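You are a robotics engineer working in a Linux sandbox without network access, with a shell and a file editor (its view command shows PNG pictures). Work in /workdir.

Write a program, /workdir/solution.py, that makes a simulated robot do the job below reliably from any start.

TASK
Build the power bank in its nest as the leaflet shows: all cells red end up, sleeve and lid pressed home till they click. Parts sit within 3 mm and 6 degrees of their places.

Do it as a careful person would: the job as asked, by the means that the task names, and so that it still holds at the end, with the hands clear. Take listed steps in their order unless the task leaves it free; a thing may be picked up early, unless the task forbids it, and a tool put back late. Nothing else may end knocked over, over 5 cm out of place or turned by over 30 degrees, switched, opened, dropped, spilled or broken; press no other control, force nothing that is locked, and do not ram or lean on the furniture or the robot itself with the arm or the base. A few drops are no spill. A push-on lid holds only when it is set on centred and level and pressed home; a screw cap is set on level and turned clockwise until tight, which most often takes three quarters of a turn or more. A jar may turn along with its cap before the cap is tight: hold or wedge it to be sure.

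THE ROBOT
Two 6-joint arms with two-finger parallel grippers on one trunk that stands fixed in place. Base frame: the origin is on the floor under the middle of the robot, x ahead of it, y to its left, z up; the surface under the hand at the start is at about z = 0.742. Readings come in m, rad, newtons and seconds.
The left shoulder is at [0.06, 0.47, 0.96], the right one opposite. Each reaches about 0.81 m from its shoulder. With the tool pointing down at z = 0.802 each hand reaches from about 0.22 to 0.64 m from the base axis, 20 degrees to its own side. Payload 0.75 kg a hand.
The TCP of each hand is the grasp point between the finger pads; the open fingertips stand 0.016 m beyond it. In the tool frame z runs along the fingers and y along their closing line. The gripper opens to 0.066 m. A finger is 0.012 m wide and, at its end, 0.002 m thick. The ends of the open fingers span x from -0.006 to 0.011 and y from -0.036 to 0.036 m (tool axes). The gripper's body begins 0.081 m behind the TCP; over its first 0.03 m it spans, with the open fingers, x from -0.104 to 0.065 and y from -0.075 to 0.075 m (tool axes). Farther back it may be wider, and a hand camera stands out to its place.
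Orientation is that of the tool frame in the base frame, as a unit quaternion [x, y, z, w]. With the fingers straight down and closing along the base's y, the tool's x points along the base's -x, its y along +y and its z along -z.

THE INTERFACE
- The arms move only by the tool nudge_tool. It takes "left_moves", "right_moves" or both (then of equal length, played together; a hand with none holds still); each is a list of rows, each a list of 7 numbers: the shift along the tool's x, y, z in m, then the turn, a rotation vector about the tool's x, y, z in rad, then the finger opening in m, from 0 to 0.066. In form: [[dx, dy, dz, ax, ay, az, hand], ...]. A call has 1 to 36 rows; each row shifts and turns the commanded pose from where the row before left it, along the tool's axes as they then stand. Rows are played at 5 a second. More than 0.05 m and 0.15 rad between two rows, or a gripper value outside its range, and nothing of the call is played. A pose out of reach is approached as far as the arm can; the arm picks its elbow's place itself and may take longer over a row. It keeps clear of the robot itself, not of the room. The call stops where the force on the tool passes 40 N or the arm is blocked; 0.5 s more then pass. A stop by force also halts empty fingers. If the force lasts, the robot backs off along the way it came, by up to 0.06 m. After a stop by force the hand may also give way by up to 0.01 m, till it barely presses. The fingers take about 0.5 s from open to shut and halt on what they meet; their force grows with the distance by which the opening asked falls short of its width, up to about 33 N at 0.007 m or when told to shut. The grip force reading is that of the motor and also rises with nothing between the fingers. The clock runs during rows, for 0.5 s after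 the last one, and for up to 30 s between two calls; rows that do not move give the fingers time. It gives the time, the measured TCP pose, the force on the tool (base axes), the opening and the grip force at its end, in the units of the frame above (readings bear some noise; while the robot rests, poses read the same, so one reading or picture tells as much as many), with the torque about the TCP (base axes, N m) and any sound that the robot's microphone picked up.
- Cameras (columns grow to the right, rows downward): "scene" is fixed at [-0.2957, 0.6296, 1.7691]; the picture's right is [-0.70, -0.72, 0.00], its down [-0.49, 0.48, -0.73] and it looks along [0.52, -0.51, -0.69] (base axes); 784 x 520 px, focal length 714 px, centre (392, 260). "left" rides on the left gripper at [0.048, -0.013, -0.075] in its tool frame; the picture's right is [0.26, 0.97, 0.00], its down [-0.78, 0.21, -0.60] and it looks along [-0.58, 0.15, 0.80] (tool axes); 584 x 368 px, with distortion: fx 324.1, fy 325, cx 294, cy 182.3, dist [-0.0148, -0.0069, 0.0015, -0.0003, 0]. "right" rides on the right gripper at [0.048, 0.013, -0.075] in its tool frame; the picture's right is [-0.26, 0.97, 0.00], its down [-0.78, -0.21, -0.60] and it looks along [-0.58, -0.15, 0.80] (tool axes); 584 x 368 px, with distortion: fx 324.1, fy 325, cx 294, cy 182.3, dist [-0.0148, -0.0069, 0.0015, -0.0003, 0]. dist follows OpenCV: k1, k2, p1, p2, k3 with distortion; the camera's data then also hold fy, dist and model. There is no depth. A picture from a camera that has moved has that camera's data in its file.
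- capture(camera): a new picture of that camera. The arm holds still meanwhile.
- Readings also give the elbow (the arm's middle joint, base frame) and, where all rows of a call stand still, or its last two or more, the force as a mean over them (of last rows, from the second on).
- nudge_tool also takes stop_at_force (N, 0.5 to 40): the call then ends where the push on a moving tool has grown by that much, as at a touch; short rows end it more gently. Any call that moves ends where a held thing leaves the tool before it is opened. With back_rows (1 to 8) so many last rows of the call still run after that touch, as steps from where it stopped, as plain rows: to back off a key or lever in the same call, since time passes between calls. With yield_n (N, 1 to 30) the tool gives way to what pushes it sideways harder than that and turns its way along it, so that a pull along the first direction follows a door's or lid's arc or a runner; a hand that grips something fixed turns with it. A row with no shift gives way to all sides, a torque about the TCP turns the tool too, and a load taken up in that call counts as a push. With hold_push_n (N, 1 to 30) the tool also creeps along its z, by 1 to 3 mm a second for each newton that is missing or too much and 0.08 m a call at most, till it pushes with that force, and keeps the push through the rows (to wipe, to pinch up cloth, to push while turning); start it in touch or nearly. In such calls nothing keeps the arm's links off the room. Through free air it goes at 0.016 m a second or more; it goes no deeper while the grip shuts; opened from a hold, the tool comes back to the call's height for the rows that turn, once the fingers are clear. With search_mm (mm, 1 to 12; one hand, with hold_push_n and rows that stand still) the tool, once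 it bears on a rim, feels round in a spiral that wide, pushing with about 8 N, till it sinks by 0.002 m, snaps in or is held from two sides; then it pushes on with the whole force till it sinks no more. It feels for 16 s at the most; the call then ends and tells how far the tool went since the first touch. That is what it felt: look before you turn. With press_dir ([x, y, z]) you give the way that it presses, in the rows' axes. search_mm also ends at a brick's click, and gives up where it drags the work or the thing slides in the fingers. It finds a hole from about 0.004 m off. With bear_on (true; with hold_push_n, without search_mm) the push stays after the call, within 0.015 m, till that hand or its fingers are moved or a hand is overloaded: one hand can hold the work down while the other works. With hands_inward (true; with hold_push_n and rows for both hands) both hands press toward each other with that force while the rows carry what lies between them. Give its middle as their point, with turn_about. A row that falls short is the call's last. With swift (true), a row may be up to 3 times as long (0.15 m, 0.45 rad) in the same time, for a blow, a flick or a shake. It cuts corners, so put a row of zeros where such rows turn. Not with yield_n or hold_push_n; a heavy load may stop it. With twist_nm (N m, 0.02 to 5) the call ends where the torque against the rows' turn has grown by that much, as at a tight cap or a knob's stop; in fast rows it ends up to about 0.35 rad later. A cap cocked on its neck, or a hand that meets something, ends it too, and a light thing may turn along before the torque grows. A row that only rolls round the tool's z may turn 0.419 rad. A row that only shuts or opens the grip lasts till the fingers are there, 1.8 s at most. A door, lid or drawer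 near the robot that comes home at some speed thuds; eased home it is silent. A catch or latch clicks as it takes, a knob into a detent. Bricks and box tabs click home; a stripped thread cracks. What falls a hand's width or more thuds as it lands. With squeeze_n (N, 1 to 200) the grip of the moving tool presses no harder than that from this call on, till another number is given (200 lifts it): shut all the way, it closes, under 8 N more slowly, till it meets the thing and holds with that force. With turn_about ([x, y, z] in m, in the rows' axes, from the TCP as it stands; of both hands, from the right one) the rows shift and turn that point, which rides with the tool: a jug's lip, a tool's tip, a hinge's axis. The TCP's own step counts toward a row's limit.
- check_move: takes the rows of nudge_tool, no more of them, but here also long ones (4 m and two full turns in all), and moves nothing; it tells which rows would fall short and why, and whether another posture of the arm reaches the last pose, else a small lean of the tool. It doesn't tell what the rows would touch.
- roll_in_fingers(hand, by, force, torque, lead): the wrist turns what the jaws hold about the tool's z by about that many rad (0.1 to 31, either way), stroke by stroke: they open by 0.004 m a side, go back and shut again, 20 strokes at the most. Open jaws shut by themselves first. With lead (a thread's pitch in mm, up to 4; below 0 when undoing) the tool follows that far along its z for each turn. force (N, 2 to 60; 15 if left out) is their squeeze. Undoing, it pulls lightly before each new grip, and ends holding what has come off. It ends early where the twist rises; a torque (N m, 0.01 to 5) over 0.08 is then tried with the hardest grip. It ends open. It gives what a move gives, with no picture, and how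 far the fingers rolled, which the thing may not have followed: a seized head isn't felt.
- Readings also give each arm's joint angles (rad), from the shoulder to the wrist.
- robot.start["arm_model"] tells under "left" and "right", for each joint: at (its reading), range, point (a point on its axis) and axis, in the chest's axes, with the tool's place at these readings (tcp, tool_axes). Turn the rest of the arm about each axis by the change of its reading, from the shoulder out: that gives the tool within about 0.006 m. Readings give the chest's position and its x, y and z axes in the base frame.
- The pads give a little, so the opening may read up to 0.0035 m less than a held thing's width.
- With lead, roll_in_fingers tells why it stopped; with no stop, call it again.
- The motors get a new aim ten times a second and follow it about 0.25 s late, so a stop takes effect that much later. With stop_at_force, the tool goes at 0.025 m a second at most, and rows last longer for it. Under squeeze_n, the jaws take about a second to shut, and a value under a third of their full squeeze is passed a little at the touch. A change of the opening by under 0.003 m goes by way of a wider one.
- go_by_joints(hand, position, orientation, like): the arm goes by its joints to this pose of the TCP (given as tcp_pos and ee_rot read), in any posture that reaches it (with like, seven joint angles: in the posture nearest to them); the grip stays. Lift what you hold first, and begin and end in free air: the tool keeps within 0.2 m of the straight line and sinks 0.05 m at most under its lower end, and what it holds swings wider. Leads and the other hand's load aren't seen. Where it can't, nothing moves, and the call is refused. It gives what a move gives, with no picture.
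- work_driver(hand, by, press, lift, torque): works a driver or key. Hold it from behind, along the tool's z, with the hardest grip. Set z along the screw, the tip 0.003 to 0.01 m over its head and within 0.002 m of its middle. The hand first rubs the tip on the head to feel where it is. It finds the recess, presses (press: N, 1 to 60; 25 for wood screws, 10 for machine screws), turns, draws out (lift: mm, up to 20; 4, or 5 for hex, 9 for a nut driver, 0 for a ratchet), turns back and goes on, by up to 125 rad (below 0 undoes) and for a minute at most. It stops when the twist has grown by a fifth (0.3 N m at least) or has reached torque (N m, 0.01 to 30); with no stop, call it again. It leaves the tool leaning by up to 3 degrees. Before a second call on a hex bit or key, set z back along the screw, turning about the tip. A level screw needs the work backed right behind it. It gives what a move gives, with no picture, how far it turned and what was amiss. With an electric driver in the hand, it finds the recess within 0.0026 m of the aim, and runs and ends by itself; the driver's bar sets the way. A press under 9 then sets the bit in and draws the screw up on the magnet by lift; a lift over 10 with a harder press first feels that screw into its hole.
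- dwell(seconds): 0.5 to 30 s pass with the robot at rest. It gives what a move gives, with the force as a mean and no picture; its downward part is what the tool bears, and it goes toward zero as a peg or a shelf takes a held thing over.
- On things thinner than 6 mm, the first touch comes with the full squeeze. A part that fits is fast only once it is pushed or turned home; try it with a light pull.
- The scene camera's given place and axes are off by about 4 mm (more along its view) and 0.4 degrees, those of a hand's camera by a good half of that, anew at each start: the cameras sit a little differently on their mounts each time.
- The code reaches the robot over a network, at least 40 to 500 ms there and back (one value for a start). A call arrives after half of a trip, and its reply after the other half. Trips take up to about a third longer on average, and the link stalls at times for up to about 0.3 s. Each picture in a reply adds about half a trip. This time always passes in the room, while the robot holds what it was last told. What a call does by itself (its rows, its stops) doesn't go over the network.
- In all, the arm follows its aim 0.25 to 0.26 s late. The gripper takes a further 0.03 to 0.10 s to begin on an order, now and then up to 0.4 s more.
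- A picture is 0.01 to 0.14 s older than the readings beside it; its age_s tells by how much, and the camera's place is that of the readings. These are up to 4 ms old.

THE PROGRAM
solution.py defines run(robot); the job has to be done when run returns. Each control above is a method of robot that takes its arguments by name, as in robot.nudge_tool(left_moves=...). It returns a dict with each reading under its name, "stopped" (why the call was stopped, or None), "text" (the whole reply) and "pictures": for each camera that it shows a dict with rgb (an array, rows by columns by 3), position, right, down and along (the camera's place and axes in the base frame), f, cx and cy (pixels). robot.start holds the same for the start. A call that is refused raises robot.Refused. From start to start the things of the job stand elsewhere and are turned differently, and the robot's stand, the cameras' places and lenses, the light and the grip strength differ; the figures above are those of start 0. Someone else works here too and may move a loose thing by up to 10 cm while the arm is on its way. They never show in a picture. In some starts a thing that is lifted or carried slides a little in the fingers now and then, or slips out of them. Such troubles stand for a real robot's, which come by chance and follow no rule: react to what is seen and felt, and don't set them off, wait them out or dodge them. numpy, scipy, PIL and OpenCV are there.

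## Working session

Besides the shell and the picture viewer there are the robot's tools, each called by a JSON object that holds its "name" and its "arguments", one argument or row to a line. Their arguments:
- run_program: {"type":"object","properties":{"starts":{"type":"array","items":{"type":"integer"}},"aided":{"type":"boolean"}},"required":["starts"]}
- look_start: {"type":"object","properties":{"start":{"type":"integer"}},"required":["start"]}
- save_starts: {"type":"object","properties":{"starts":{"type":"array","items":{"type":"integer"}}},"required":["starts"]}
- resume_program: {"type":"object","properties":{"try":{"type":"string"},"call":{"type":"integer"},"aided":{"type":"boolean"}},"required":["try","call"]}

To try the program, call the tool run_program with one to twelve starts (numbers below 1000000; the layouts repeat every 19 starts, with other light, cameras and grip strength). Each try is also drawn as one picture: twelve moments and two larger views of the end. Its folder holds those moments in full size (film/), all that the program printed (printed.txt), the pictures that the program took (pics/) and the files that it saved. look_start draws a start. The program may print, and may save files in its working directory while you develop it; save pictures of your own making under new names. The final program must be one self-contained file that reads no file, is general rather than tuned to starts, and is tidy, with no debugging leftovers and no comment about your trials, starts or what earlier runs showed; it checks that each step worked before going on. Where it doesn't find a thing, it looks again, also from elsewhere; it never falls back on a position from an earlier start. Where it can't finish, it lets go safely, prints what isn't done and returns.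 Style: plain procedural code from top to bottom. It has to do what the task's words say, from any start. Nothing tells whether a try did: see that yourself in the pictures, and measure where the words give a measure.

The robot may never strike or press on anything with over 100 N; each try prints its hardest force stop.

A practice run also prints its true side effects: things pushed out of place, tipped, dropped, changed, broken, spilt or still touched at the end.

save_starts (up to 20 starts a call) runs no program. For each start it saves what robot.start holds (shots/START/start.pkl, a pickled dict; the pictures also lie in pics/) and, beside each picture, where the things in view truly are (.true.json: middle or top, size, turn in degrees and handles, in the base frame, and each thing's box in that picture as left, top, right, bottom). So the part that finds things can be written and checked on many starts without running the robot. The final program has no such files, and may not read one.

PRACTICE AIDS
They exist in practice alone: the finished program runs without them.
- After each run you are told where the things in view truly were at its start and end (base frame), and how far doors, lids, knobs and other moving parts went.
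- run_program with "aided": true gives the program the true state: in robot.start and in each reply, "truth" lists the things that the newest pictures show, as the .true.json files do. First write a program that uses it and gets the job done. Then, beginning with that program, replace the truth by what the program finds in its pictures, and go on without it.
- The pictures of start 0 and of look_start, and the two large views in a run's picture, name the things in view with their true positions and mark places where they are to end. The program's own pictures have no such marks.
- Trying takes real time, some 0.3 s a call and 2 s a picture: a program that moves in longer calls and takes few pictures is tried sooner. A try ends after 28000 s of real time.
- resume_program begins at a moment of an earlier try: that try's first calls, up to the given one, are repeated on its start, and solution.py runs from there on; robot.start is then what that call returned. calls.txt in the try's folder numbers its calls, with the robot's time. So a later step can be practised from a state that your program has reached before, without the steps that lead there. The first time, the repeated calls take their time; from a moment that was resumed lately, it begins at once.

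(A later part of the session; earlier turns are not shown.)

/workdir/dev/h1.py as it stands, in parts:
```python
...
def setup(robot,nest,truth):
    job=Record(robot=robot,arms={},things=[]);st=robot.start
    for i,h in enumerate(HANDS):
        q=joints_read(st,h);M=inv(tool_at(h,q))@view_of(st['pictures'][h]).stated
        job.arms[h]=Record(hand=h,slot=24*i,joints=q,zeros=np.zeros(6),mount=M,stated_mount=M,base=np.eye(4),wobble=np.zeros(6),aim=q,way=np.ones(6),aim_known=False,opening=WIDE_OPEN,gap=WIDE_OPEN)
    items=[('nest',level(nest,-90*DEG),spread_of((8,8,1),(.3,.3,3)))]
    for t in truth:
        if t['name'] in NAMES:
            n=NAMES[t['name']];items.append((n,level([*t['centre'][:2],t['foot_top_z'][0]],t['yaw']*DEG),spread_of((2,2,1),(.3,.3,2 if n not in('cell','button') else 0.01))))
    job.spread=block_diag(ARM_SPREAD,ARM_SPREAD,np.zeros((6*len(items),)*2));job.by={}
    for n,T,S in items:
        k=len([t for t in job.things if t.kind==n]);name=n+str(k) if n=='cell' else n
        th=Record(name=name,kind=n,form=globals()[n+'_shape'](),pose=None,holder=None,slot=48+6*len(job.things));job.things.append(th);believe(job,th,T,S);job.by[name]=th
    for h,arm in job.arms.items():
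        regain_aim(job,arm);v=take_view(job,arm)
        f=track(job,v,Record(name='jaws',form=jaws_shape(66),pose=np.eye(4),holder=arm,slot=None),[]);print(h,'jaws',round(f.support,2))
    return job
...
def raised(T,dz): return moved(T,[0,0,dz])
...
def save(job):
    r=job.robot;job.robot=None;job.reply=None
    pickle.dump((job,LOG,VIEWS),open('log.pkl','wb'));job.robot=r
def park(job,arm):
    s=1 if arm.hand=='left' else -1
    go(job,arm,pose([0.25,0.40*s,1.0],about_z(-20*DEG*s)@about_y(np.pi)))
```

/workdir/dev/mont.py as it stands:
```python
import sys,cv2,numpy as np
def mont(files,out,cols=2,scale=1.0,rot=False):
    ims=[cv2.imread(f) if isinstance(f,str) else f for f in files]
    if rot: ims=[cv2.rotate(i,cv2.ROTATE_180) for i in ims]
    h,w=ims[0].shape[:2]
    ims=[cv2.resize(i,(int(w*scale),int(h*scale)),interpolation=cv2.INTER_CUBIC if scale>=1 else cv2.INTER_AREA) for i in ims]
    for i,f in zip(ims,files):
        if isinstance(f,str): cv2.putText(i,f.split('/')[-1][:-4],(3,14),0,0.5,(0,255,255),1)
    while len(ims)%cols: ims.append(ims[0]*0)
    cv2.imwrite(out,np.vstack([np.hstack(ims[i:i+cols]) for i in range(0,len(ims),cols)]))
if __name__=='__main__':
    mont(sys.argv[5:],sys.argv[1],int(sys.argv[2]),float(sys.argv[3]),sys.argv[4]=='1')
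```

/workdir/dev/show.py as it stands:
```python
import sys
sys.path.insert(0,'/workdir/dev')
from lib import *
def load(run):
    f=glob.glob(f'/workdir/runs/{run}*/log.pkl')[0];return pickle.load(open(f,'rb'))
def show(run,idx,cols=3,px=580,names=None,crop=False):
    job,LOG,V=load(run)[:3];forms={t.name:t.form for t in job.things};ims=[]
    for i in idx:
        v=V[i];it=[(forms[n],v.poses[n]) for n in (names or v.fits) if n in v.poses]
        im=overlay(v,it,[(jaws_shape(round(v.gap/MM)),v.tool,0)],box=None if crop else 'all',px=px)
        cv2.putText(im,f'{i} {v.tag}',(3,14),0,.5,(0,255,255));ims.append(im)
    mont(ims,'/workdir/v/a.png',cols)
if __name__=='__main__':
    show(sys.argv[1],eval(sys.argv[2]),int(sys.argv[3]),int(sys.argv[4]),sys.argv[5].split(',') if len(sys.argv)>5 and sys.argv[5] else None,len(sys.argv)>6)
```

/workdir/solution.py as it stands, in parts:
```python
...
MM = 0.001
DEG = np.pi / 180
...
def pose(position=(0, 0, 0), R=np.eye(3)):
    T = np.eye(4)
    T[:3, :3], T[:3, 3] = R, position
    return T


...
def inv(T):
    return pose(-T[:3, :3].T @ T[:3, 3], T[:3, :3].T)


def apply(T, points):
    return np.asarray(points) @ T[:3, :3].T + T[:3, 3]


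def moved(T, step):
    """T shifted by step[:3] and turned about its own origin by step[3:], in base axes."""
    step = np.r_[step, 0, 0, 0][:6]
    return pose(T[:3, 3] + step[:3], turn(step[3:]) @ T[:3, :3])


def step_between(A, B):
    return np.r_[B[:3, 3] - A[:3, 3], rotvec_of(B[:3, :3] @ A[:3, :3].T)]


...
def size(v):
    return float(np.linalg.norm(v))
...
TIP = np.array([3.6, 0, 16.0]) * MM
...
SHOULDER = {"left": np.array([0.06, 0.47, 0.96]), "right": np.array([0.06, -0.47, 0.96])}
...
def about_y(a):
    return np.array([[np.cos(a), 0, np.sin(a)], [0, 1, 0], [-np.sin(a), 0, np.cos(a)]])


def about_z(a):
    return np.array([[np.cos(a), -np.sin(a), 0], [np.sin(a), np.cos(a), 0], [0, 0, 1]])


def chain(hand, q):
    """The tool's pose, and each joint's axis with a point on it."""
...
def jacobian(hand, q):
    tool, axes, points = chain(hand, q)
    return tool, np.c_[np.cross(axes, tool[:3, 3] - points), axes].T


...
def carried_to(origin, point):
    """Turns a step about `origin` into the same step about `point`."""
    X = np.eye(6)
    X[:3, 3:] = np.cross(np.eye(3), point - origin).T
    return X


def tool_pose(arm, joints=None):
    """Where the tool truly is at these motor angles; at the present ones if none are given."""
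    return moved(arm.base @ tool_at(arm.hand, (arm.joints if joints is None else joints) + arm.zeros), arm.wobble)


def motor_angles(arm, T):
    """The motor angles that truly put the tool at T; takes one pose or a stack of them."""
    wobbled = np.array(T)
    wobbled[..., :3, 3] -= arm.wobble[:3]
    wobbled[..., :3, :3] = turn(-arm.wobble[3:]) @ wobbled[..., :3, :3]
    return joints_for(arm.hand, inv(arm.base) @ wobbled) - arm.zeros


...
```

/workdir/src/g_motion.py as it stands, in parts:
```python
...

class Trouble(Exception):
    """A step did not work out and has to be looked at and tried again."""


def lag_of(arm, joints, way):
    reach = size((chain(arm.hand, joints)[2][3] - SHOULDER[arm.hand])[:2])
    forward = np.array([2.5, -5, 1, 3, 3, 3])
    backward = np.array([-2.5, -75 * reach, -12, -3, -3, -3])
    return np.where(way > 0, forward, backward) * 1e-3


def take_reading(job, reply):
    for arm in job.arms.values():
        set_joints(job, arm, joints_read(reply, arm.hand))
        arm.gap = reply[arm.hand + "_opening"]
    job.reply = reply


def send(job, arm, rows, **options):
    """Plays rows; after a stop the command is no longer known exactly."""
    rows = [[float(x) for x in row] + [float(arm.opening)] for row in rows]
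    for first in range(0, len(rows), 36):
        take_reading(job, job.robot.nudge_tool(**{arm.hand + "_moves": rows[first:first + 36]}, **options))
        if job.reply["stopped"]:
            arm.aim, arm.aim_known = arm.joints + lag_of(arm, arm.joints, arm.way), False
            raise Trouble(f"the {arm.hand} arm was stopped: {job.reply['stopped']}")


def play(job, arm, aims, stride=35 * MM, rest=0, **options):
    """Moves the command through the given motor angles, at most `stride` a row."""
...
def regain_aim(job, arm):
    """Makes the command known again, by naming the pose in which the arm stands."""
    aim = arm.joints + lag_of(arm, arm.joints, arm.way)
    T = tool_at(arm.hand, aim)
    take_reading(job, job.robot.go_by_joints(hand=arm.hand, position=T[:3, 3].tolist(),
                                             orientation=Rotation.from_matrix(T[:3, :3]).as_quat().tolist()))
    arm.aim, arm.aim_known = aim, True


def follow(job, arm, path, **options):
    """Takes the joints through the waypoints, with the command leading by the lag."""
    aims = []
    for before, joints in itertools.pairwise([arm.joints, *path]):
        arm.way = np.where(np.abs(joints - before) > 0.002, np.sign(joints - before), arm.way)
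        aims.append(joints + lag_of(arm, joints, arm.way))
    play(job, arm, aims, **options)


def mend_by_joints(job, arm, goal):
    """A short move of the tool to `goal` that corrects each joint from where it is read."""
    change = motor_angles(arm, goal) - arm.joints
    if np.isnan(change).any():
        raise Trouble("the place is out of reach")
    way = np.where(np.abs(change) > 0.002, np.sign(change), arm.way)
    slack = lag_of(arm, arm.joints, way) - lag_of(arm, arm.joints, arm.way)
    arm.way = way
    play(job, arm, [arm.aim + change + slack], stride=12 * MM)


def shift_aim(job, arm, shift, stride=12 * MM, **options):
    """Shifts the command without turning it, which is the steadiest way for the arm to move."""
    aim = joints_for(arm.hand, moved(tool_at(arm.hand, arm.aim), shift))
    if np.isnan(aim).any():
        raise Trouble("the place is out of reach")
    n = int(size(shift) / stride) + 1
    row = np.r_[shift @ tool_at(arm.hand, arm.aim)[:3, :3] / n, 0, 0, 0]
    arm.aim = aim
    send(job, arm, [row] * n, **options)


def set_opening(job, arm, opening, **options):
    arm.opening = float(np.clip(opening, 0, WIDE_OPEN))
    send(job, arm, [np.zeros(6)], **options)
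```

```bash
cd /workdir; cat > /tmp/a.py <<'E'
import sys
sys.path.insert(0,'/workdir/dev')
from show import *
job,LOG,V=load('010')
def crop(i,x0,y0,w,h,S,g=2.2):
    im=V[i].rgb[::-1,::-1,::-1][y0:y0+h,x0:x0+w].astype('f4')*g
    return cv2.resize(np.clip(im,0,255).astype('u1'),None,fx=S,fy=S,interpolation=cv2.INTER_CUBIC)
mont([crop(5,170,105,280,263,3.3),crop(10,170,105,280,263,3.3,1.6)],'v/a.png',2)
E
python /tmp/a.py; cat dev/spec.py | head -70; cat dev/refit.py
```

```text
import sys
sys.path.insert(0,'/workdir/dev')
from lib import *
from mont import mont
from types import SimpleNamespace as NS
L=pickle.load(open('/workdir/dev/log4.pkl','rb'))
def nest(p):
    p=NS(**p)
    s=rim(0,0,p.L,p.W,p.r,0,BRIGHTER)+solid(0,0,p.L,p.W,p.r,-7,0)+rim(0,p.sy,p.sl,p.sw,0,p.sz)
    for k in (1,-1):
        s+=rim(k*(p.tx-15),0,30,p.tw,0,p.tz,BRIGHTER)+solid(k*(p.tx-15),0,30,p.tw,0,-7,p.tz)+ring(k*p.bx,0,p.bd,p.bz)
        for m in (1,-1):
            s+=rim(k*p.ax,m*p.ay,p.aw,p.al,0,p.h,BRIGHTER)+solid(k*p.ax,m*p.ay,p.aw,p.al,0,0,p.h)
            s+=rim(k*p.cx,m*p.cy,p.cl,p.aw,0,p.h,BRIGHTER)+solid(k*p.cx,m*p.cy,p.cl,p.aw,0,0,p.h)
    return shape(s)
def cage(p):
    p=NS(**p)
    s=rim(0,0,p.L,p.W,p.r,p.H,BRIGHTER)+rim(0,0,p.L,p.W,p.r,0,BRIGHTER)+flanks(0,0,p.L,p.W,p.r,0,p.H,BRIGHTER)+walls(p.L,p.W,2,0,p.H,p.r)+solid(0,0,66,2,0,0,p.H)
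    for i in (-1,0,1):
        for j in (-1,1): s+=rim(i*p.px,j*p.py/2,p.q,p.q,0,p.H,DARKER)
    for k in (-1,1):
        s+=solid(k*11,0,2,44,0,0,p.H)+solid(k*p.sx,0,p.d,p.d,p.d/2,0,p.T)+flanks(k*p.sx,0,p.d,p.d,p.d/2,p.H,p.T)+ring(k*p.sx,0,p.d,p.T,BRIGHTER)
    return shape(s)
def cell(p):
    p=NS(**p)
    return shape(ring(0,0,p.D,p.H)+ring(0,0,p.D,0)+flanks(0,0,p.D,p.D,p.D/2,0,p.H)+solid(0,0,p.D,p.D,p.D/2,0,p.H)+ring(0,0,p.R,p.H)+ring(0,0,p.w,p.wz,BRIGHTER))
def lid(p):
    p=NS(**p)
    s=rim(0,0,p.L,p.W,p.r,13)+rim(0,0,p.L,p.W,p.r,p.z)+solid(0,0,p.L,p.W,p.r,p.z,13)+ring(p.hx,p.hy,p.hd,13,DARKER)
    for k in (-1,1): s+=rim(k*p.ux,p.uy,p.ul,p.uw,0,13,DARKER)
    for k in range(4): s+=ring(p.lx+k*p.lp,p.ly,2.9,13,BRIGHTER)
    return shape(s)
def cap(p):
    p=NS(**p)
    return shape(rim(0,0,p.L,p.W,p.r,p.h)+rim(0,0,p.L,p.W,p.r,0)+solid(0,0,p.L,p.W,p.r,0,p.h)+rim(0,0,p.l,p.w,p.r2,p.H)+rim(0,0,p.l,p.w,p.r2,p.h,DARKER)+rim(0,0,p.il,p.iw,0,p.H,DARKER)+rim(0,0,p.il,p.iw,0,p.f+0.0,BRIGHTER)+walls(p.l,p.w,(p.l-p.il)/2,p.h,p.H)) if p.f>=p.h else \
      shape(rim(0,0,p.L,p.W,p.r,p.h)+rim(0,0,p.L,p.W,p.r,0)+solid(0,0,p.L,p.W,p.r,0,p.f)+walls(p.L,p.W,(p.L-p.il)/2,0,p.h,p.r)+rim(0,0,p.l,p.w,p.r2,p.H)+rim(0,0,p.l,p.w,p.r2,p.h,DARKER)+rim(0,0,p.il,p.iw,0,p.H,DARKER)+rim(0,0,p.il,p.iw,0,p.f+0.0,BRIGHTER)+walls(p.l,p.w,(p.l-p.il)/2,p.h,p.H))
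def green(p):
    p=NS(**p)
    s=rim(0,0,p.L,p.W,p.r,1.6)+solid(0,0,p.L,p.W,p.r,0,1.6)
    for i in (-1,0,1):
        for j in (-1,1): s+=ring(i*p.px,j*p.py/2,p.d,p.z,BRIGHTER)
    return shape(s)
def blue(p):
    p=NS(**p)
    s=rim(0,0,p.L,p.W,p.r,1.6)+solid(0,0,p.L,p.W,p.r,0,1.6)
    for k in (-1,1): s+=ring(k*p.hx,0,p.d,1.6,DARKER)+rim(k*p.bx,0,p.bw,p.bl,0,p.bz)+rim(k*p.bx,0,p.bw,p.bl,0,1.6,DARKER)+solid(k*p.bx,0,p.bw,p.bl,0,1.6,p.bz)
    return shape(s)
def red(p):
    p=NS(**p)
    s=rim(0,0,p.L,p.W,p.r,1.6)+solid(0,0,p.L,p.W,p.r,0,1.6)
    for k in (-1,1): s+=ring(k*p.hx,0,p.d,1.6,DARKER)+rim(k*p.ux,p.uy,p.ul,p.uw,0,p.uz,BRIGHTER)+solid(k*p.ux,p.uy,p.ul,p.uw,0,1.6,p.uz)
    s+=rim(p.ax,p.ay,p.aw,p.aw,0,p.az)+solid(p.ax,p.ay,p.aw,p.aw,0,0,p.az)+rim(p.bx,p.by,p.bw,p.bw,0,p.bz)+solid(p.bx,p.by,p.bw,p.bw,0,0,p.bz)
    s+=rim(0,p.sy,p.sw,p.sw,0,p.sz,BRIGHTER)+solid(0,p.sy,p.sw,p.sw,0,0,p.sz)+ring(0,p.sy,p.td,p.tz,DARKER)+solid(0,p.sy,p.td,p.td,p.td/2,0,p.tz)+ring(0,p.sy,p.td,p.sz,DARKER)
    return shape(s)
def sleeve(p):
    p=NS(**p)
    return shape(rim(0,0,p.L,p.W,p.r,p.H,BRIGHTER)+rim(0,0,p.il,p.iw,p.ir,p.H,DARKER)+rim(0,0,p.L,p.W,p.r,0)+flanks(0,0,p.L,p.W,p.r,0,p.H)+walls(p.L,p.W,2,0,p.H,p.r))
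SPEC=dict(
 nest=(nest,dict(L=110,W=90,r=5,sy=-39,sl=60,sw=8,sz=0.1,tx=77,tw=23,tz=-3,bx=67,bd=9,bz=-1,ax=41.5,ay=22.5,aw=5,al=20,h=3,cx=31,cy=30.5,cl=16),'L sz',(0.39,-0.008,0.749),-90),
 cage=(cage,dict(L=68,W=46,r=1.5,H=38,px=22,py=22,q=20,sx=11,d=4,T=80),'L',(0.322,0.296,0.742),54),
 cell=(cell,dict(D=18.4,H=64.5,R=15.5,w=8,wz=65),'H',(0.299,0.186,0.742),0),
 lid=(lid,dict(L=76,W=54,r=4,z=5,hx=0,hy=-12,hd=14,ux=19,uy=12,ul=14,uw=7,lx=14,lp=4.5,ly=-12),'L',(0.239,0.064,0.742),-74),
 cap=(cap,dict(L=76,W=54,r=4,h=7,l=72,w=50,r2=1.6,H=13,il=69,iw=47,f=7),'L',(0.288,-0.068,0.742),90),
 green=(green,dict(L=68,W=46,r=2,px=22,py=22,d=10,z=2.4),'L',(0.411,-0.188,0.755),-93),
 blue=(blue,dict(L=66,W=44,r=2,hx=11,d=5.6,bx=28,bw=5,bl=38,bz=6.5),'L',(0.405,-0.287,0.7565),-93),
 red=(red,dict(L=66,W=44,r=2,hx=11,d=5.6,ux=19,uy=12,ul=14,uw=7,uz=9,ax=-21,ay=-11,aw=9,az=3,bx=22,by=-11,bw=9,bz=5,sy=-12,sw=7.5,sz=4,td=4.5,tz=8),'L',(0.4,-0.387,0.755),-93),
 sleeve=(sleeve,dict(L=76,W=54,r=4,H=79,il=72.4,iw=50.4,ir=2),'L',(0.298,-0.441,0.742),-167))
import sys
sys.path.insert(0,'/workdir/dev')
from spec import *
for name in SPEC:
    build,par0,fixed,c,yaw=SPEC[name]
    par,idx,Ts=pickle.load(open(f'/workdir/dev/fit_{name}.pkl','rb'))
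    V=[view_of(L[i][2]) for i in idx]
    for v in V: v.pose=v.stated
    if name=='green': par['px']=22;par['L']=67.45;par['W']=45.5;par['py']=22;fixed='px';Ts=[moved(T,(T[:3,3]-v.pose[:3,3])*-0.008) for T,v in zip(Ts,V)]
    if name in('blue','red'): par['hx']=11;fixed='hx' if 0 else fixed
    print(name,end=' ');par,Ts=bundle(build,par,[k for k in par if k not in fixed.split()],V,Ts,7,2.0)
    form=build(par);t=time.time();rng=np.random.default_rng(0);sg=np.array([6,6,6,2,2,4])*SC
    F=[locate(v,form,moved(T,rng.normal(size=6)*sg*.8),np.diag(sg**2),[]) for v,T in zip(V,Ts)]
    print('   support',np.array([f.support for f in F]),'err',np.array([size(step_between(f.pose,T)[:3])*1000 for f,T in zip(F,Ts)]),'t',round((time.time()-t)/len(V),3),'faint',round(V[0].faint,2))
    pickle.dump((par,idx,Ts),open(f'/workdir/dev/fit2_{name}.pkl','wb'))
print(sorted({l[0] for l in L}))
```

View /workdir/v/a.png

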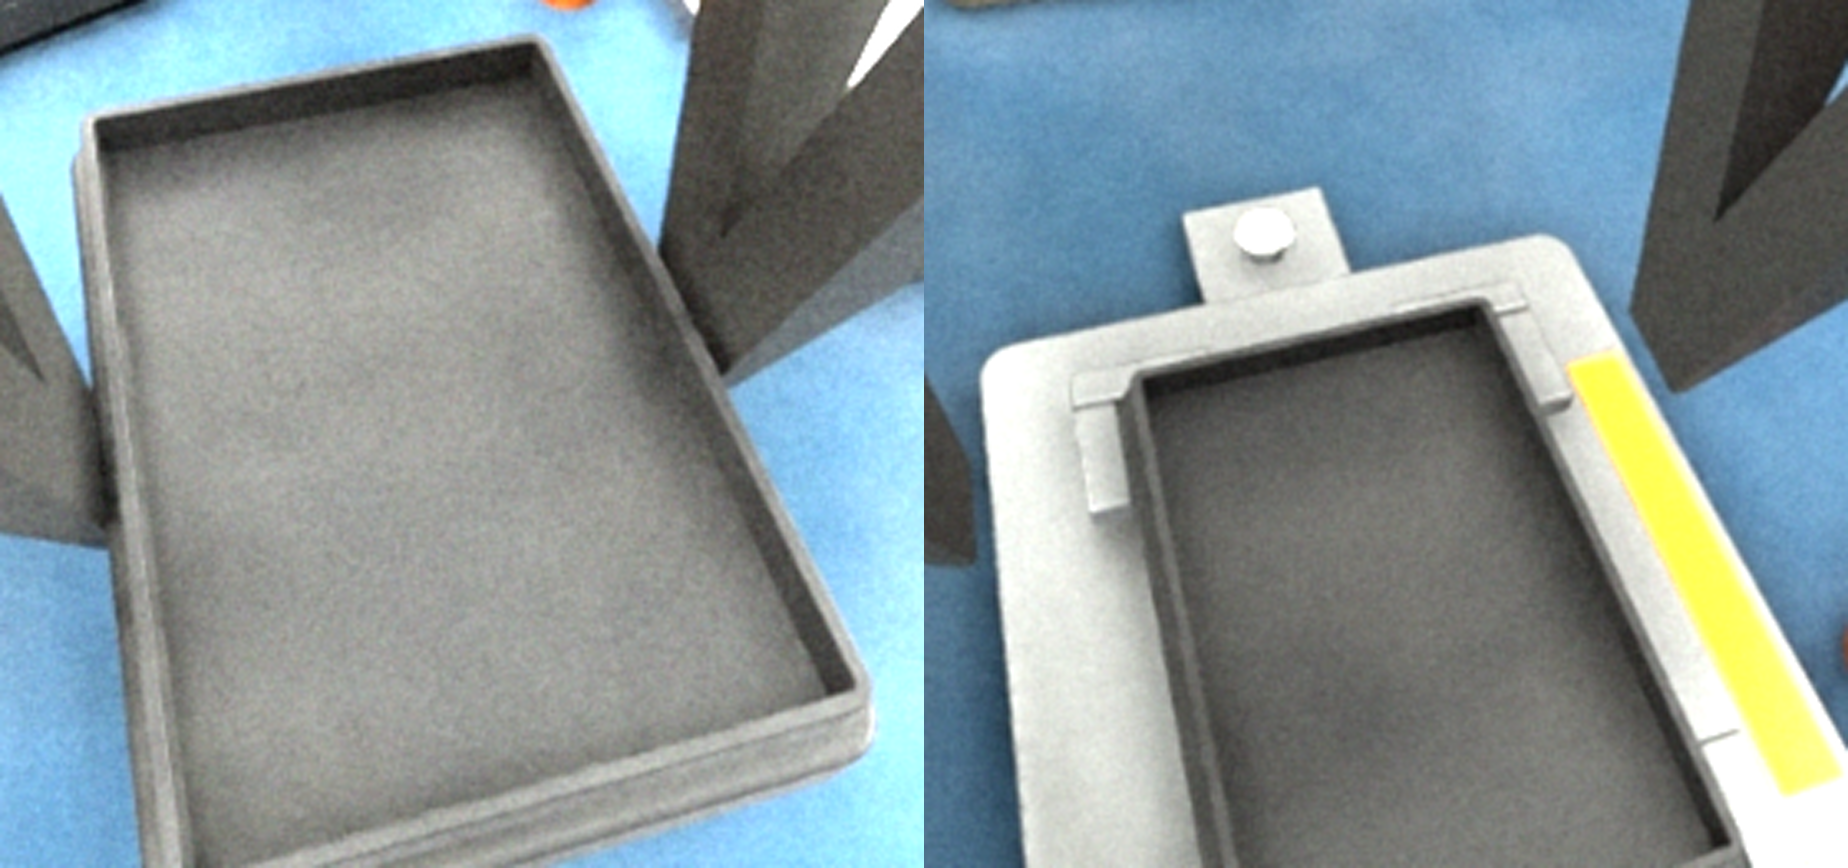

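```bash
cd /workdir; python - <<'E'
s=open('src/g_motion.py').read()
a=s.index('def lag_of');b=s.index('def take_reading')
s=s[:a]+'''def play_of(arm, joints):
    """How far the command leads each joint while that moves backward, and forward."""
    reach = size((chain(arm.hand, joints)[2][3] - SHOULDER[arm.hand])[:2])
    return np.array([[-2.5, -75 * reach, -13, -2.5, -3.5, -2.5], [2.5, -5, 2, 2.5, 3.5, 2.5]]) * 1e-3 + arm.learnt


'''+s[b:]
s=s.replace("arm.aim, arm.aim_known = arm.joints + lag_of(arm, arm.joints, arm.way), False","arm.aim, arm.aim_known = arm.joints + play_of(arm, arm.joints).mean(axis=0), False")
s=s.replace("aim = arm.joints + lag_of(arm, arm.joints, arm.way)\n    T","aim = arm.joints + play_of(arm, arm.joints).mean(axis=0)\n    T")
a=s.index('def follow');b=s.index('def shift_aim')
s=s[:a]+'''def follow(job, arm, path, **options):
    """Takes the joints through the waypoints, with the command leading each by its play."""
    aims, lead = [], arm.aim - arm.joints
    for before, joints in itertools.pairwise([arm.joints, *path]):
        if np.isnan(joints).any():
            raise Trouble("the place is out of reach")
        backward, forward = play_of(arm, joints)
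        lead = np.select([joints > before + 0.002, joints < before - 0.002], [forward, backward], lead)
        aims.append(joints + lead)
    play(job, arm, aims, **options)


def learn_play(arm, before):
    """After a move in free air, the lead of each joint that moved tells its play in that direction."""
    miss = arm.aim - arm.joints - play_of(arm, arm.joints)
    ran = np.array([arm.joints < before - 0.0015, arm.joints > before + 0.0015])
    arm.learnt += 0.5 * miss * (ran | (miss * [[-1], [1]] > 0))


def best_shift(arm, wanted, point):
    """The shift of the command that, through the joints' play, best moves a point by `wanted`."""
    tool, J = jacobian(arm.hand, arm.joints)
    to_point = (carried_to(tool[:3, 3], apply(tool, point)) @ J)[:3]
    backward, forward = play_of(arm, arm.joints)
    shift = wanted
    for pitch in (2 * MM, 0.5 * MM, 0.12 * MM):
        shifts = shift + pitch * np.array(list(itertools.product(range(-4, 5), repeat=3)))
        lead = arm.aim - arm.joints + shifts @ np.linalg.inv(J)[:, :3].T + LEAD_NOISE[:, None]
        miss = (lead - np.clip(lead, backward, forward)) @ to_point.T - wanted
        cost = (miss ** 2).mean(axis=0) @ (1, 1, 0.3) + 0.003 * ((shifts - wanted) ** 2).sum(axis=1)
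        shift = shifts[cost.argmin()]
    return shift


'''+s[b:]
s=s.replace('''class Trouble''','''LEAD_NOISE = np.random.default_rng(0).normal(size=(12, 6)) * (0.0004, 0.001, 0.0015, 0.0015, 0.0015, 0.0015)
LEAD_NOISE = np.r_[LEAD_NOISE, -LEAD_NOISE]


class Trouble''')
open('src/g_motion.py','w').write(s)
s=open('dev/h1.py').read()
s=s.replace("way=np.ones(6)","learnt=np.zeros((2,6))")
open('dev/h1.py','w').write(s)
E
cat > dev/e8.py <<'E'
def run(robot):
    job=setup(robot,(0.40,0,0.748),[]);rng=np.random.default_rng(int(robot.start['left_joint angles'][0]*1e4)%1000+int(abs(robot.start['left_wrist_force'][1])*10))
    try:
      for hand,sg in (('right',1),('left',-1)):
        arm=job.arms[hand];park(job,job.arms['left' if sg>0 else 'right'])
        for trial in range(9):
            while 1:
                t=rng.uniform(0,40);az=rng.uniform(50,100);fl=rng.random()<.4
                P=np.array([rng.uniform(.3,.43),sg*rng.uniform(-.1,.12),rng.uniform(.87,.9)])
                goal=pose(P,about_z(az*sg*DEG)@about_y((180-t)*DEG)@about_z(np.pi*fl));q=motor_angles(arm,np.array([goal,raised(goal,.06)]))
                if not np.isnan(q).any() and 0.6<q[0,2]<1.4 and (abs(q)<2.9).all(): break
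            point=TIP+inv(goal)[:3,:3]@[0,0,-rng.choice([0,0.045])]
            def err(): return apply(goal,point)-apply(tool_pose(arm),point)
            def rec(tag,h,s,before,want): LOG.append(Record(tag=tag,hand=hand,trial=trial,h=h,s=s,aim=arm.aim.copy(),q=arm.joints.copy(),before=before,e=err(),want=want,rot=step_between(tool_pose(arm),goal)[3:],learnt=arm.learnt.copy(),point=point,tilt=t,F=job.reply[hand+'_wrist_force'],M=job.reply[hand+'_moment']))
            arm.learnt*=0.5
            b=arm.joints;follow(job,arm,[motor_angles(arm,raised(goal,.065)),motor_angles(arm,raised(goal,.045))],rest=1);learn_play(arm,b);rec('far',45,None,b,None)
            goal=moved(goal,rng.normal(size=6)*np.repeat([1.5*MM,.5*DEG],3))
            for h in (32,22):
                b=arm.joints;follow(job,arm,[motor_angles(arm,raised(goal,h*MM))],stride=12*MM);learn_play(arm,b);rec('joint',h,None,b,None)
            goal=moved(goal,rng.normal(size=3)*.3*MM)
            for h in (17,13,10,7,4.5,2.5,0.5,-1.5,-3.5):
                want=err()+[0,0,h*MM];want[2]=min(want[2],0);s=best_shift(arm,want,point)
                b=arm.joints;shift_aim(job,arm,s);learn_play(arm,b);rec('shift',h,s,b,want)
    finally: save(job)
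E
cat src/*.py dev/h1.py dev/e8.py > solution.py
```

```text
(no output)
```

{"name": "run_program", "arguments": {
  "starts": [9,18,13]
}}

```text
start 9: the program crashed; ended at 143 s after 113 calls; force stops 0; side effects: none; picture: runs/011_start9/film.png
truly, at the start (base frame, m): bottom cap middle [0.378, -0.061, 0.749], turned -129.0 degrees; green contact board middle [0.498, -0.159, 0.756], turned -91.0 degrees; cell cage middle [0.372, 0.233, 0.782], turned 145.0 degrees; cell middle [0.58, 0.351, 0.772], turned -129.0 degrees; cell middle [0.415, 0.375, 0.774], turned 138.0 degrees; cell middle [0.502, 0.258, 0.779], turned -3.0 degrees; cell middle [0.506, 0.218, 0.779], turned 37.0 degrees; cell middle [0.345, 0.125, 0.774], turned 86.0 degrees; cell middle [0.437, 0.157, 0.774], turned 18.0 degrees; blue contact board middle [0.496, -0.259, 0.759], turned -91.0 degrees; red control board middle [0.495, -0.359, 0.76], turned -91.0 degrees; sleeve middle [0.42, -0.448, 0.781], turned -2.0 degrees; port lid middle [0.372, -0.204, 0.749], turned -122.0 degrees; board rest middle [0.496, -0.259, 0.748], turned -91.0 degrees; leaflet middle [0.671, -0.055, 0.873], turned -91.0 degrees; cell stand middle [0.504, 0.238, 0.753], turned -83.0 degrees
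truly, at the end (base frame, m): bottom cap middle [0.378, -0.061, 0.749], turned -129.0 degrees; green contact board middle [0.498, -0.159, 0.756], turned -91.0 degrees; cell cage middle [0.372, 0.233, 0.782], turned 145.0 degrees; cell middle [0.58, 0.351, 0.772], turned -129.0 degrees; cell middle [0.415, 0.375, 0.774], turned 138.0 degrees; cell middle [0.502, 0.258, 0.779], turned -3.0 degrees; cell middle [0.506, 0.218, 0.779], turned 37.0 degrees; cell middle [0.345, 0.125, 0.774], turned 86.0 degrees; cell middle [0.437, 0.157, 0.774], turned 18.0 degrees; blue contact board middle [0.496, -0.259, 0.759], turned -91.0 degrees; red control board middle [0.495, -0.359, 0.76], turned -91.0 degrees; sleeve middle [0.42, -0.448, 0.781], turned -2.0 degrees; port lid middle [0.372, -0.204, 0.749], turned -122.0 degrees; cell stand middle [0.504, 0.238, 0.753], turned -83.0 degrees; leaflet middle [0.671, -0.055, 0.873], turned -91.0 degrees; board rest middle [0.496, -0.259, 0.748], turned -91.0 degrees
left jaws 0.89
right jaws 0.98
Traceback (most recent call last):
  File "solution.py", line 952, in run
    arm=job.arms[hand];park(job,job.arms['left' if sg>0 else 'right'])
                       ~~~~^^^^^^^^^^^^^^^^^^^^^^^^^^^^^^^^^^^^^^^^^^^
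  File "solution.py", line 947, in park
    go(job,arm,pose([0.25,0.40*s,1.0],about_z(-20*DEG*s)@about_y(np.pi)))
    ~~^^^^^^^^^^^^^^^^^^^^^^^^^^^^^^^^^^^^^^^^^^^^^^^^^^^^^^^^^^^^^^^^^^^
  File "solution.py", line 890, in go
    assert not np.isnan(path).any()
           ^^^^^^^^^^^^^^^^^^^^^^^^
AssertionError

start 18: the program ran to its end; ended at 243 s after 222 calls; force stops 0; side effects: none; picture: runs/011_start18/film.png
truly, at the start (base frame, m): bottom cap middle [0.415, -0.129, 0.749], turned 170.0 degrees; green contact board middle [0.565, -0.17, 0.756], turned -90.0 degrees; cell cage middle [0.461, 0.342, 0.782], turned -3.0 degrees; cell middle [0.681, 0.365, 0.772], turned -4.0 degrees; cell middle [0.638, 0.288, 0.772], turned -69.0 degrees; cell middle [0.434, 0.165, 0.774], turned -125.0 degrees; cell middle [0.501, 0.182, 0.774], turned -52.0 degrees; cell middle [0.559, 0.209, 0.779], turned 71.0 degrees; cell middle [0.406, 0.106, 0.774], turned 179.0 degrees; blue contact board middle [0.565, -0.27, 0.759], turned -90.0 degrees; red control board middle [0.565, -0.37, 0.76], turned -90.0 degrees; power button middle [0.468, 0.069, 0.748], turned -109.0 degrees; sleeve middle [0.46, -0.379, 0.781], turned -62.0 degrees; port lid middle [0.434, -0.246, 0.749], turned 17.0 degrees; board rest middle [0.565, -0.27, 0.748], turned -90.0 degrees; cell stand middle [0.557, 0.269, 0.753], turned -89.0 degrees
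truly, at the end (base frame, m): bottom cap middle [0.415, -0.129, 0.749], turned 170.0 degrees; green contact board middle [0.565, -0.17, 0.756], turned -90.0 degrees; cell cage middle [0.461, 0.342, 0.782], turned -3.0 degrees; cell middle [0.681, 0.365, 0.772], turned -4.0 degrees; cell middle [0.638, 0.288, 0.772], turned -69.0 degrees; cell middle [0.434, 0.165, 0.774], turned -125.0 degrees; cell middle [0.501, 0.182, 0.774], turned -52.0 degrees; cell middle [0.559, 0.209, 0.779], turned 71.0 degrees; cell middle [0.406, 0.106, 0.774], turned 179.0 degrees; blue contact board middle [0.565, -0.27, 0.759], turned -90.0 degrees; red control board middle [0.565, -0.37, 0.76], turned -90.0 degrees; power button middle [0.468, 0.069, 0.748], turned -109.0 degrees; sleeve middle [0.46, -0.379, 0.781], turned -62.0 degrees; port lid middle [0.434, -0.246, 0.749], turned 17.0 degrees; boxed phone middle [0.27, -0.675, 0.75], turned -88.0 degrees; cell stand middle [0.557, 0.269, 0.753], turned -89.0 degrees
left jaws 0.97
right jaws 0.86

start 13: the program ran to its end; ended at 229 s after 222 calls; force stops 0; side effects: none; picture: runs/011_start13/film.png
truly, at the start (base frame, m): bottom cap middle [0.432, -0.032, 0.749], turned -178.0 degrees; green contact board middle [0.564, -0.253, 0.756], turned -93.0 degrees; cell cage middle [0.439, 0.199, 0.782], turned -103.0 degrees; cell middle [0.654, 0.352, 0.749], turned -89.0 degrees; cell middle [0.601, 0.189, 0.774], turned 24.0 degrees; cell middle [0.457, 0.131, 0.774], turned -51.0 degrees; cell middle [0.547, 0.166, 0.779], turned 30.0 degrees; cell middle [0.595, -0.029, 0.751], turned -90.0 degrees; cell middle [0.412, -0.128, 0.774], turned 163.0 degrees; blue contact board middle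 [0.559, -0.353, 0.759], turned -93.0 degrees; red control board middle [0.555, -0.453, 0.76], turned -93.0 degrees; power button middle [0.487, -0.203, 0.748], turned -65.0 degrees; sleeve middle [0.442, -0.428, 0.781], turned 81.0 degrees; port lid middle [0.439, -0.284, 0.749], turned -115.0 degrees; board rest middle [0.559, -0.353, 0.748], turned -93.0 degrees; cell stand middle [0.547, 0.186, 0.753], turned -90.0 degrees
truly, at the end (base frame, m): bottom cap middle [0.432, -0.032, 0.749], turned -178.0 degrees; green contact board middle [0.564, -0.253, 0.756], turned -93.0 degrees; cell cage middle [0.439, 0.199, 0.782], turned -103.0 degrees; cell middle [0.654, 0.352, 0.749], turned -89.0 degrees; cell middle [0.601, 0.189, 0.774], turned 24.0 degrees; cell middle [0.457, 0.131, 0.774], turned -51.0 degrees; cell middle [0.547, 0.166, 0.779], turned 30.0 degrees; cell middle [0.595, -0.029, 0.751], turned -90.0 degrees; cell middle [0.412, -0.128, 0.774], turned 163.0 degrees; blue contact board middle [0.559, -0.353, 0.759], turned -93.0 degrees; red control board middle [0.555, -0.453, 0.76], turned -93.0 degrees; power button middle [0.487, -0.203, 0.748], turned -65.0 degrees; sleeve middle [0.442, -0.428, 0.781], turned 81.0 degrees; port lid middle [0.439, -0.284, 0.749], turned -115.0 degrees; cell stand middle [0.547, 0.186, 0.753], turned -90.0 degrees; leaflet middle [0.724, -0.1, 0.873], turned -90.0 degrees
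left jaws 0.89
right jaws 0.91
```

```bash
cd /workdir; cat > dev/an8.py <<'E'
import sys
sys.path.insert(0,'/workdir/dev')
from lib import *
LL=[pickle.load(open(f,'rb'))[1] for f in sorted(glob.glob(f'/workdir/runs/{sys.argv[1]}*/log.pkl'))]
A=sum(LL,[])
def comp(l):
    w=l.q[0];r=np.array([np.cos(w),np.sin(w),0]);t=np.array([-np.sin(w),np.cos(w),0]);return np.array([l.e@r,l.e@t,l.e[2]+l.h*MM])*1e3
if __name__=='__main__':
  for h in sorted({l.h for l in A},reverse=True):
    S=[l for l in A if l.h==h];E=np.array([comp(l) for l in S]);R=np.array([l.rot for l in S])/DEG
    print('%5.1f'%h,len(S),'mean',E.mean(0),'rms',np.sqrt((E**2).mean(0)),'lat p50 p90',np.percentile(np.hypot(E[:,0],E[:,1]),[50,90]),'rot',np.sqrt((R**2).mean(0)))
E
python dev/an8.py 011
```

```text
 45.0 45 mean [ 0.57 -0.23  1.19] rms [1.07 1.54 2.38] lat p50 p90 [1.41 2.83] rot [0.23 0.18 0.22]
 32.0 45 mean [ 0.81 -0.25  1.44] rms [1.35 0.92 2.74] lat p50 p90 [1.07 2.58] rot [0.33 0.2  0.17]
 22.0 45 mean [ 0.19 -0.06 -0.02] rms [0.78 0.62 1.4 ] lat p50 p90 [0.79 1.44] rot [0.2  0.16 0.18]
 17.0 45 mean [ 0.17 -0.03  0.18] rms [0.58 0.56 1.07] lat p50 p90 [0.79 1.21] rot [0.34 0.23 0.22]
 13.0 45 mean [-0.02  0.02 -0.08] rms [0.59 0.52 1.03] lat p50 p90 [0.53 1.31] rot [0.41 0.27 0.22]
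 10.0 45 mean [-0.12  0.1  -0.32] rms [0.7  0.43 1.04] lat p50 p90 [0.61 1.27] rot [0.42 0.28 0.22]
  7.0 45 mean [ 0.07 -0.02  0.06] rms [0.76 0.49 1.16] lat p50 p90 [0.69 1.36] rot [0.45 0.29 0.21]
  4.5 45 mean [ 0.22 -0.01  0.19] rms [0.73 0.39 1.05] lat p50 p90 [0.51 1.31] rot [0.44 0.31 0.21]
  2.5 45 mean [ 0.22 -0.01  0.25] rms [0.83 0.32 1.16] lat p50 p90 [0.54 1.58] rot [0.5  0.34 0.21]
  0.5 45 mean [ 0.15 -0.08  0.26] rms [0.76 0.41 1.39] lat p50 p90 [0.65 1.23] rot [0.48 0.33 0.22]
 -1.5 45 mean [ 0.16 -0.04  0.19] rms [0.7  0.35 1.27] lat p50 p90 [0.59 1.19] rot [0.49 0.33 0.22]
 -3.5 45 mean [ 0.13 -0.    0.37] rms [0.67 0.32 1.07] lat p50 p90 [0.55 1.28] rot [0.47 0.32 0.22]
```

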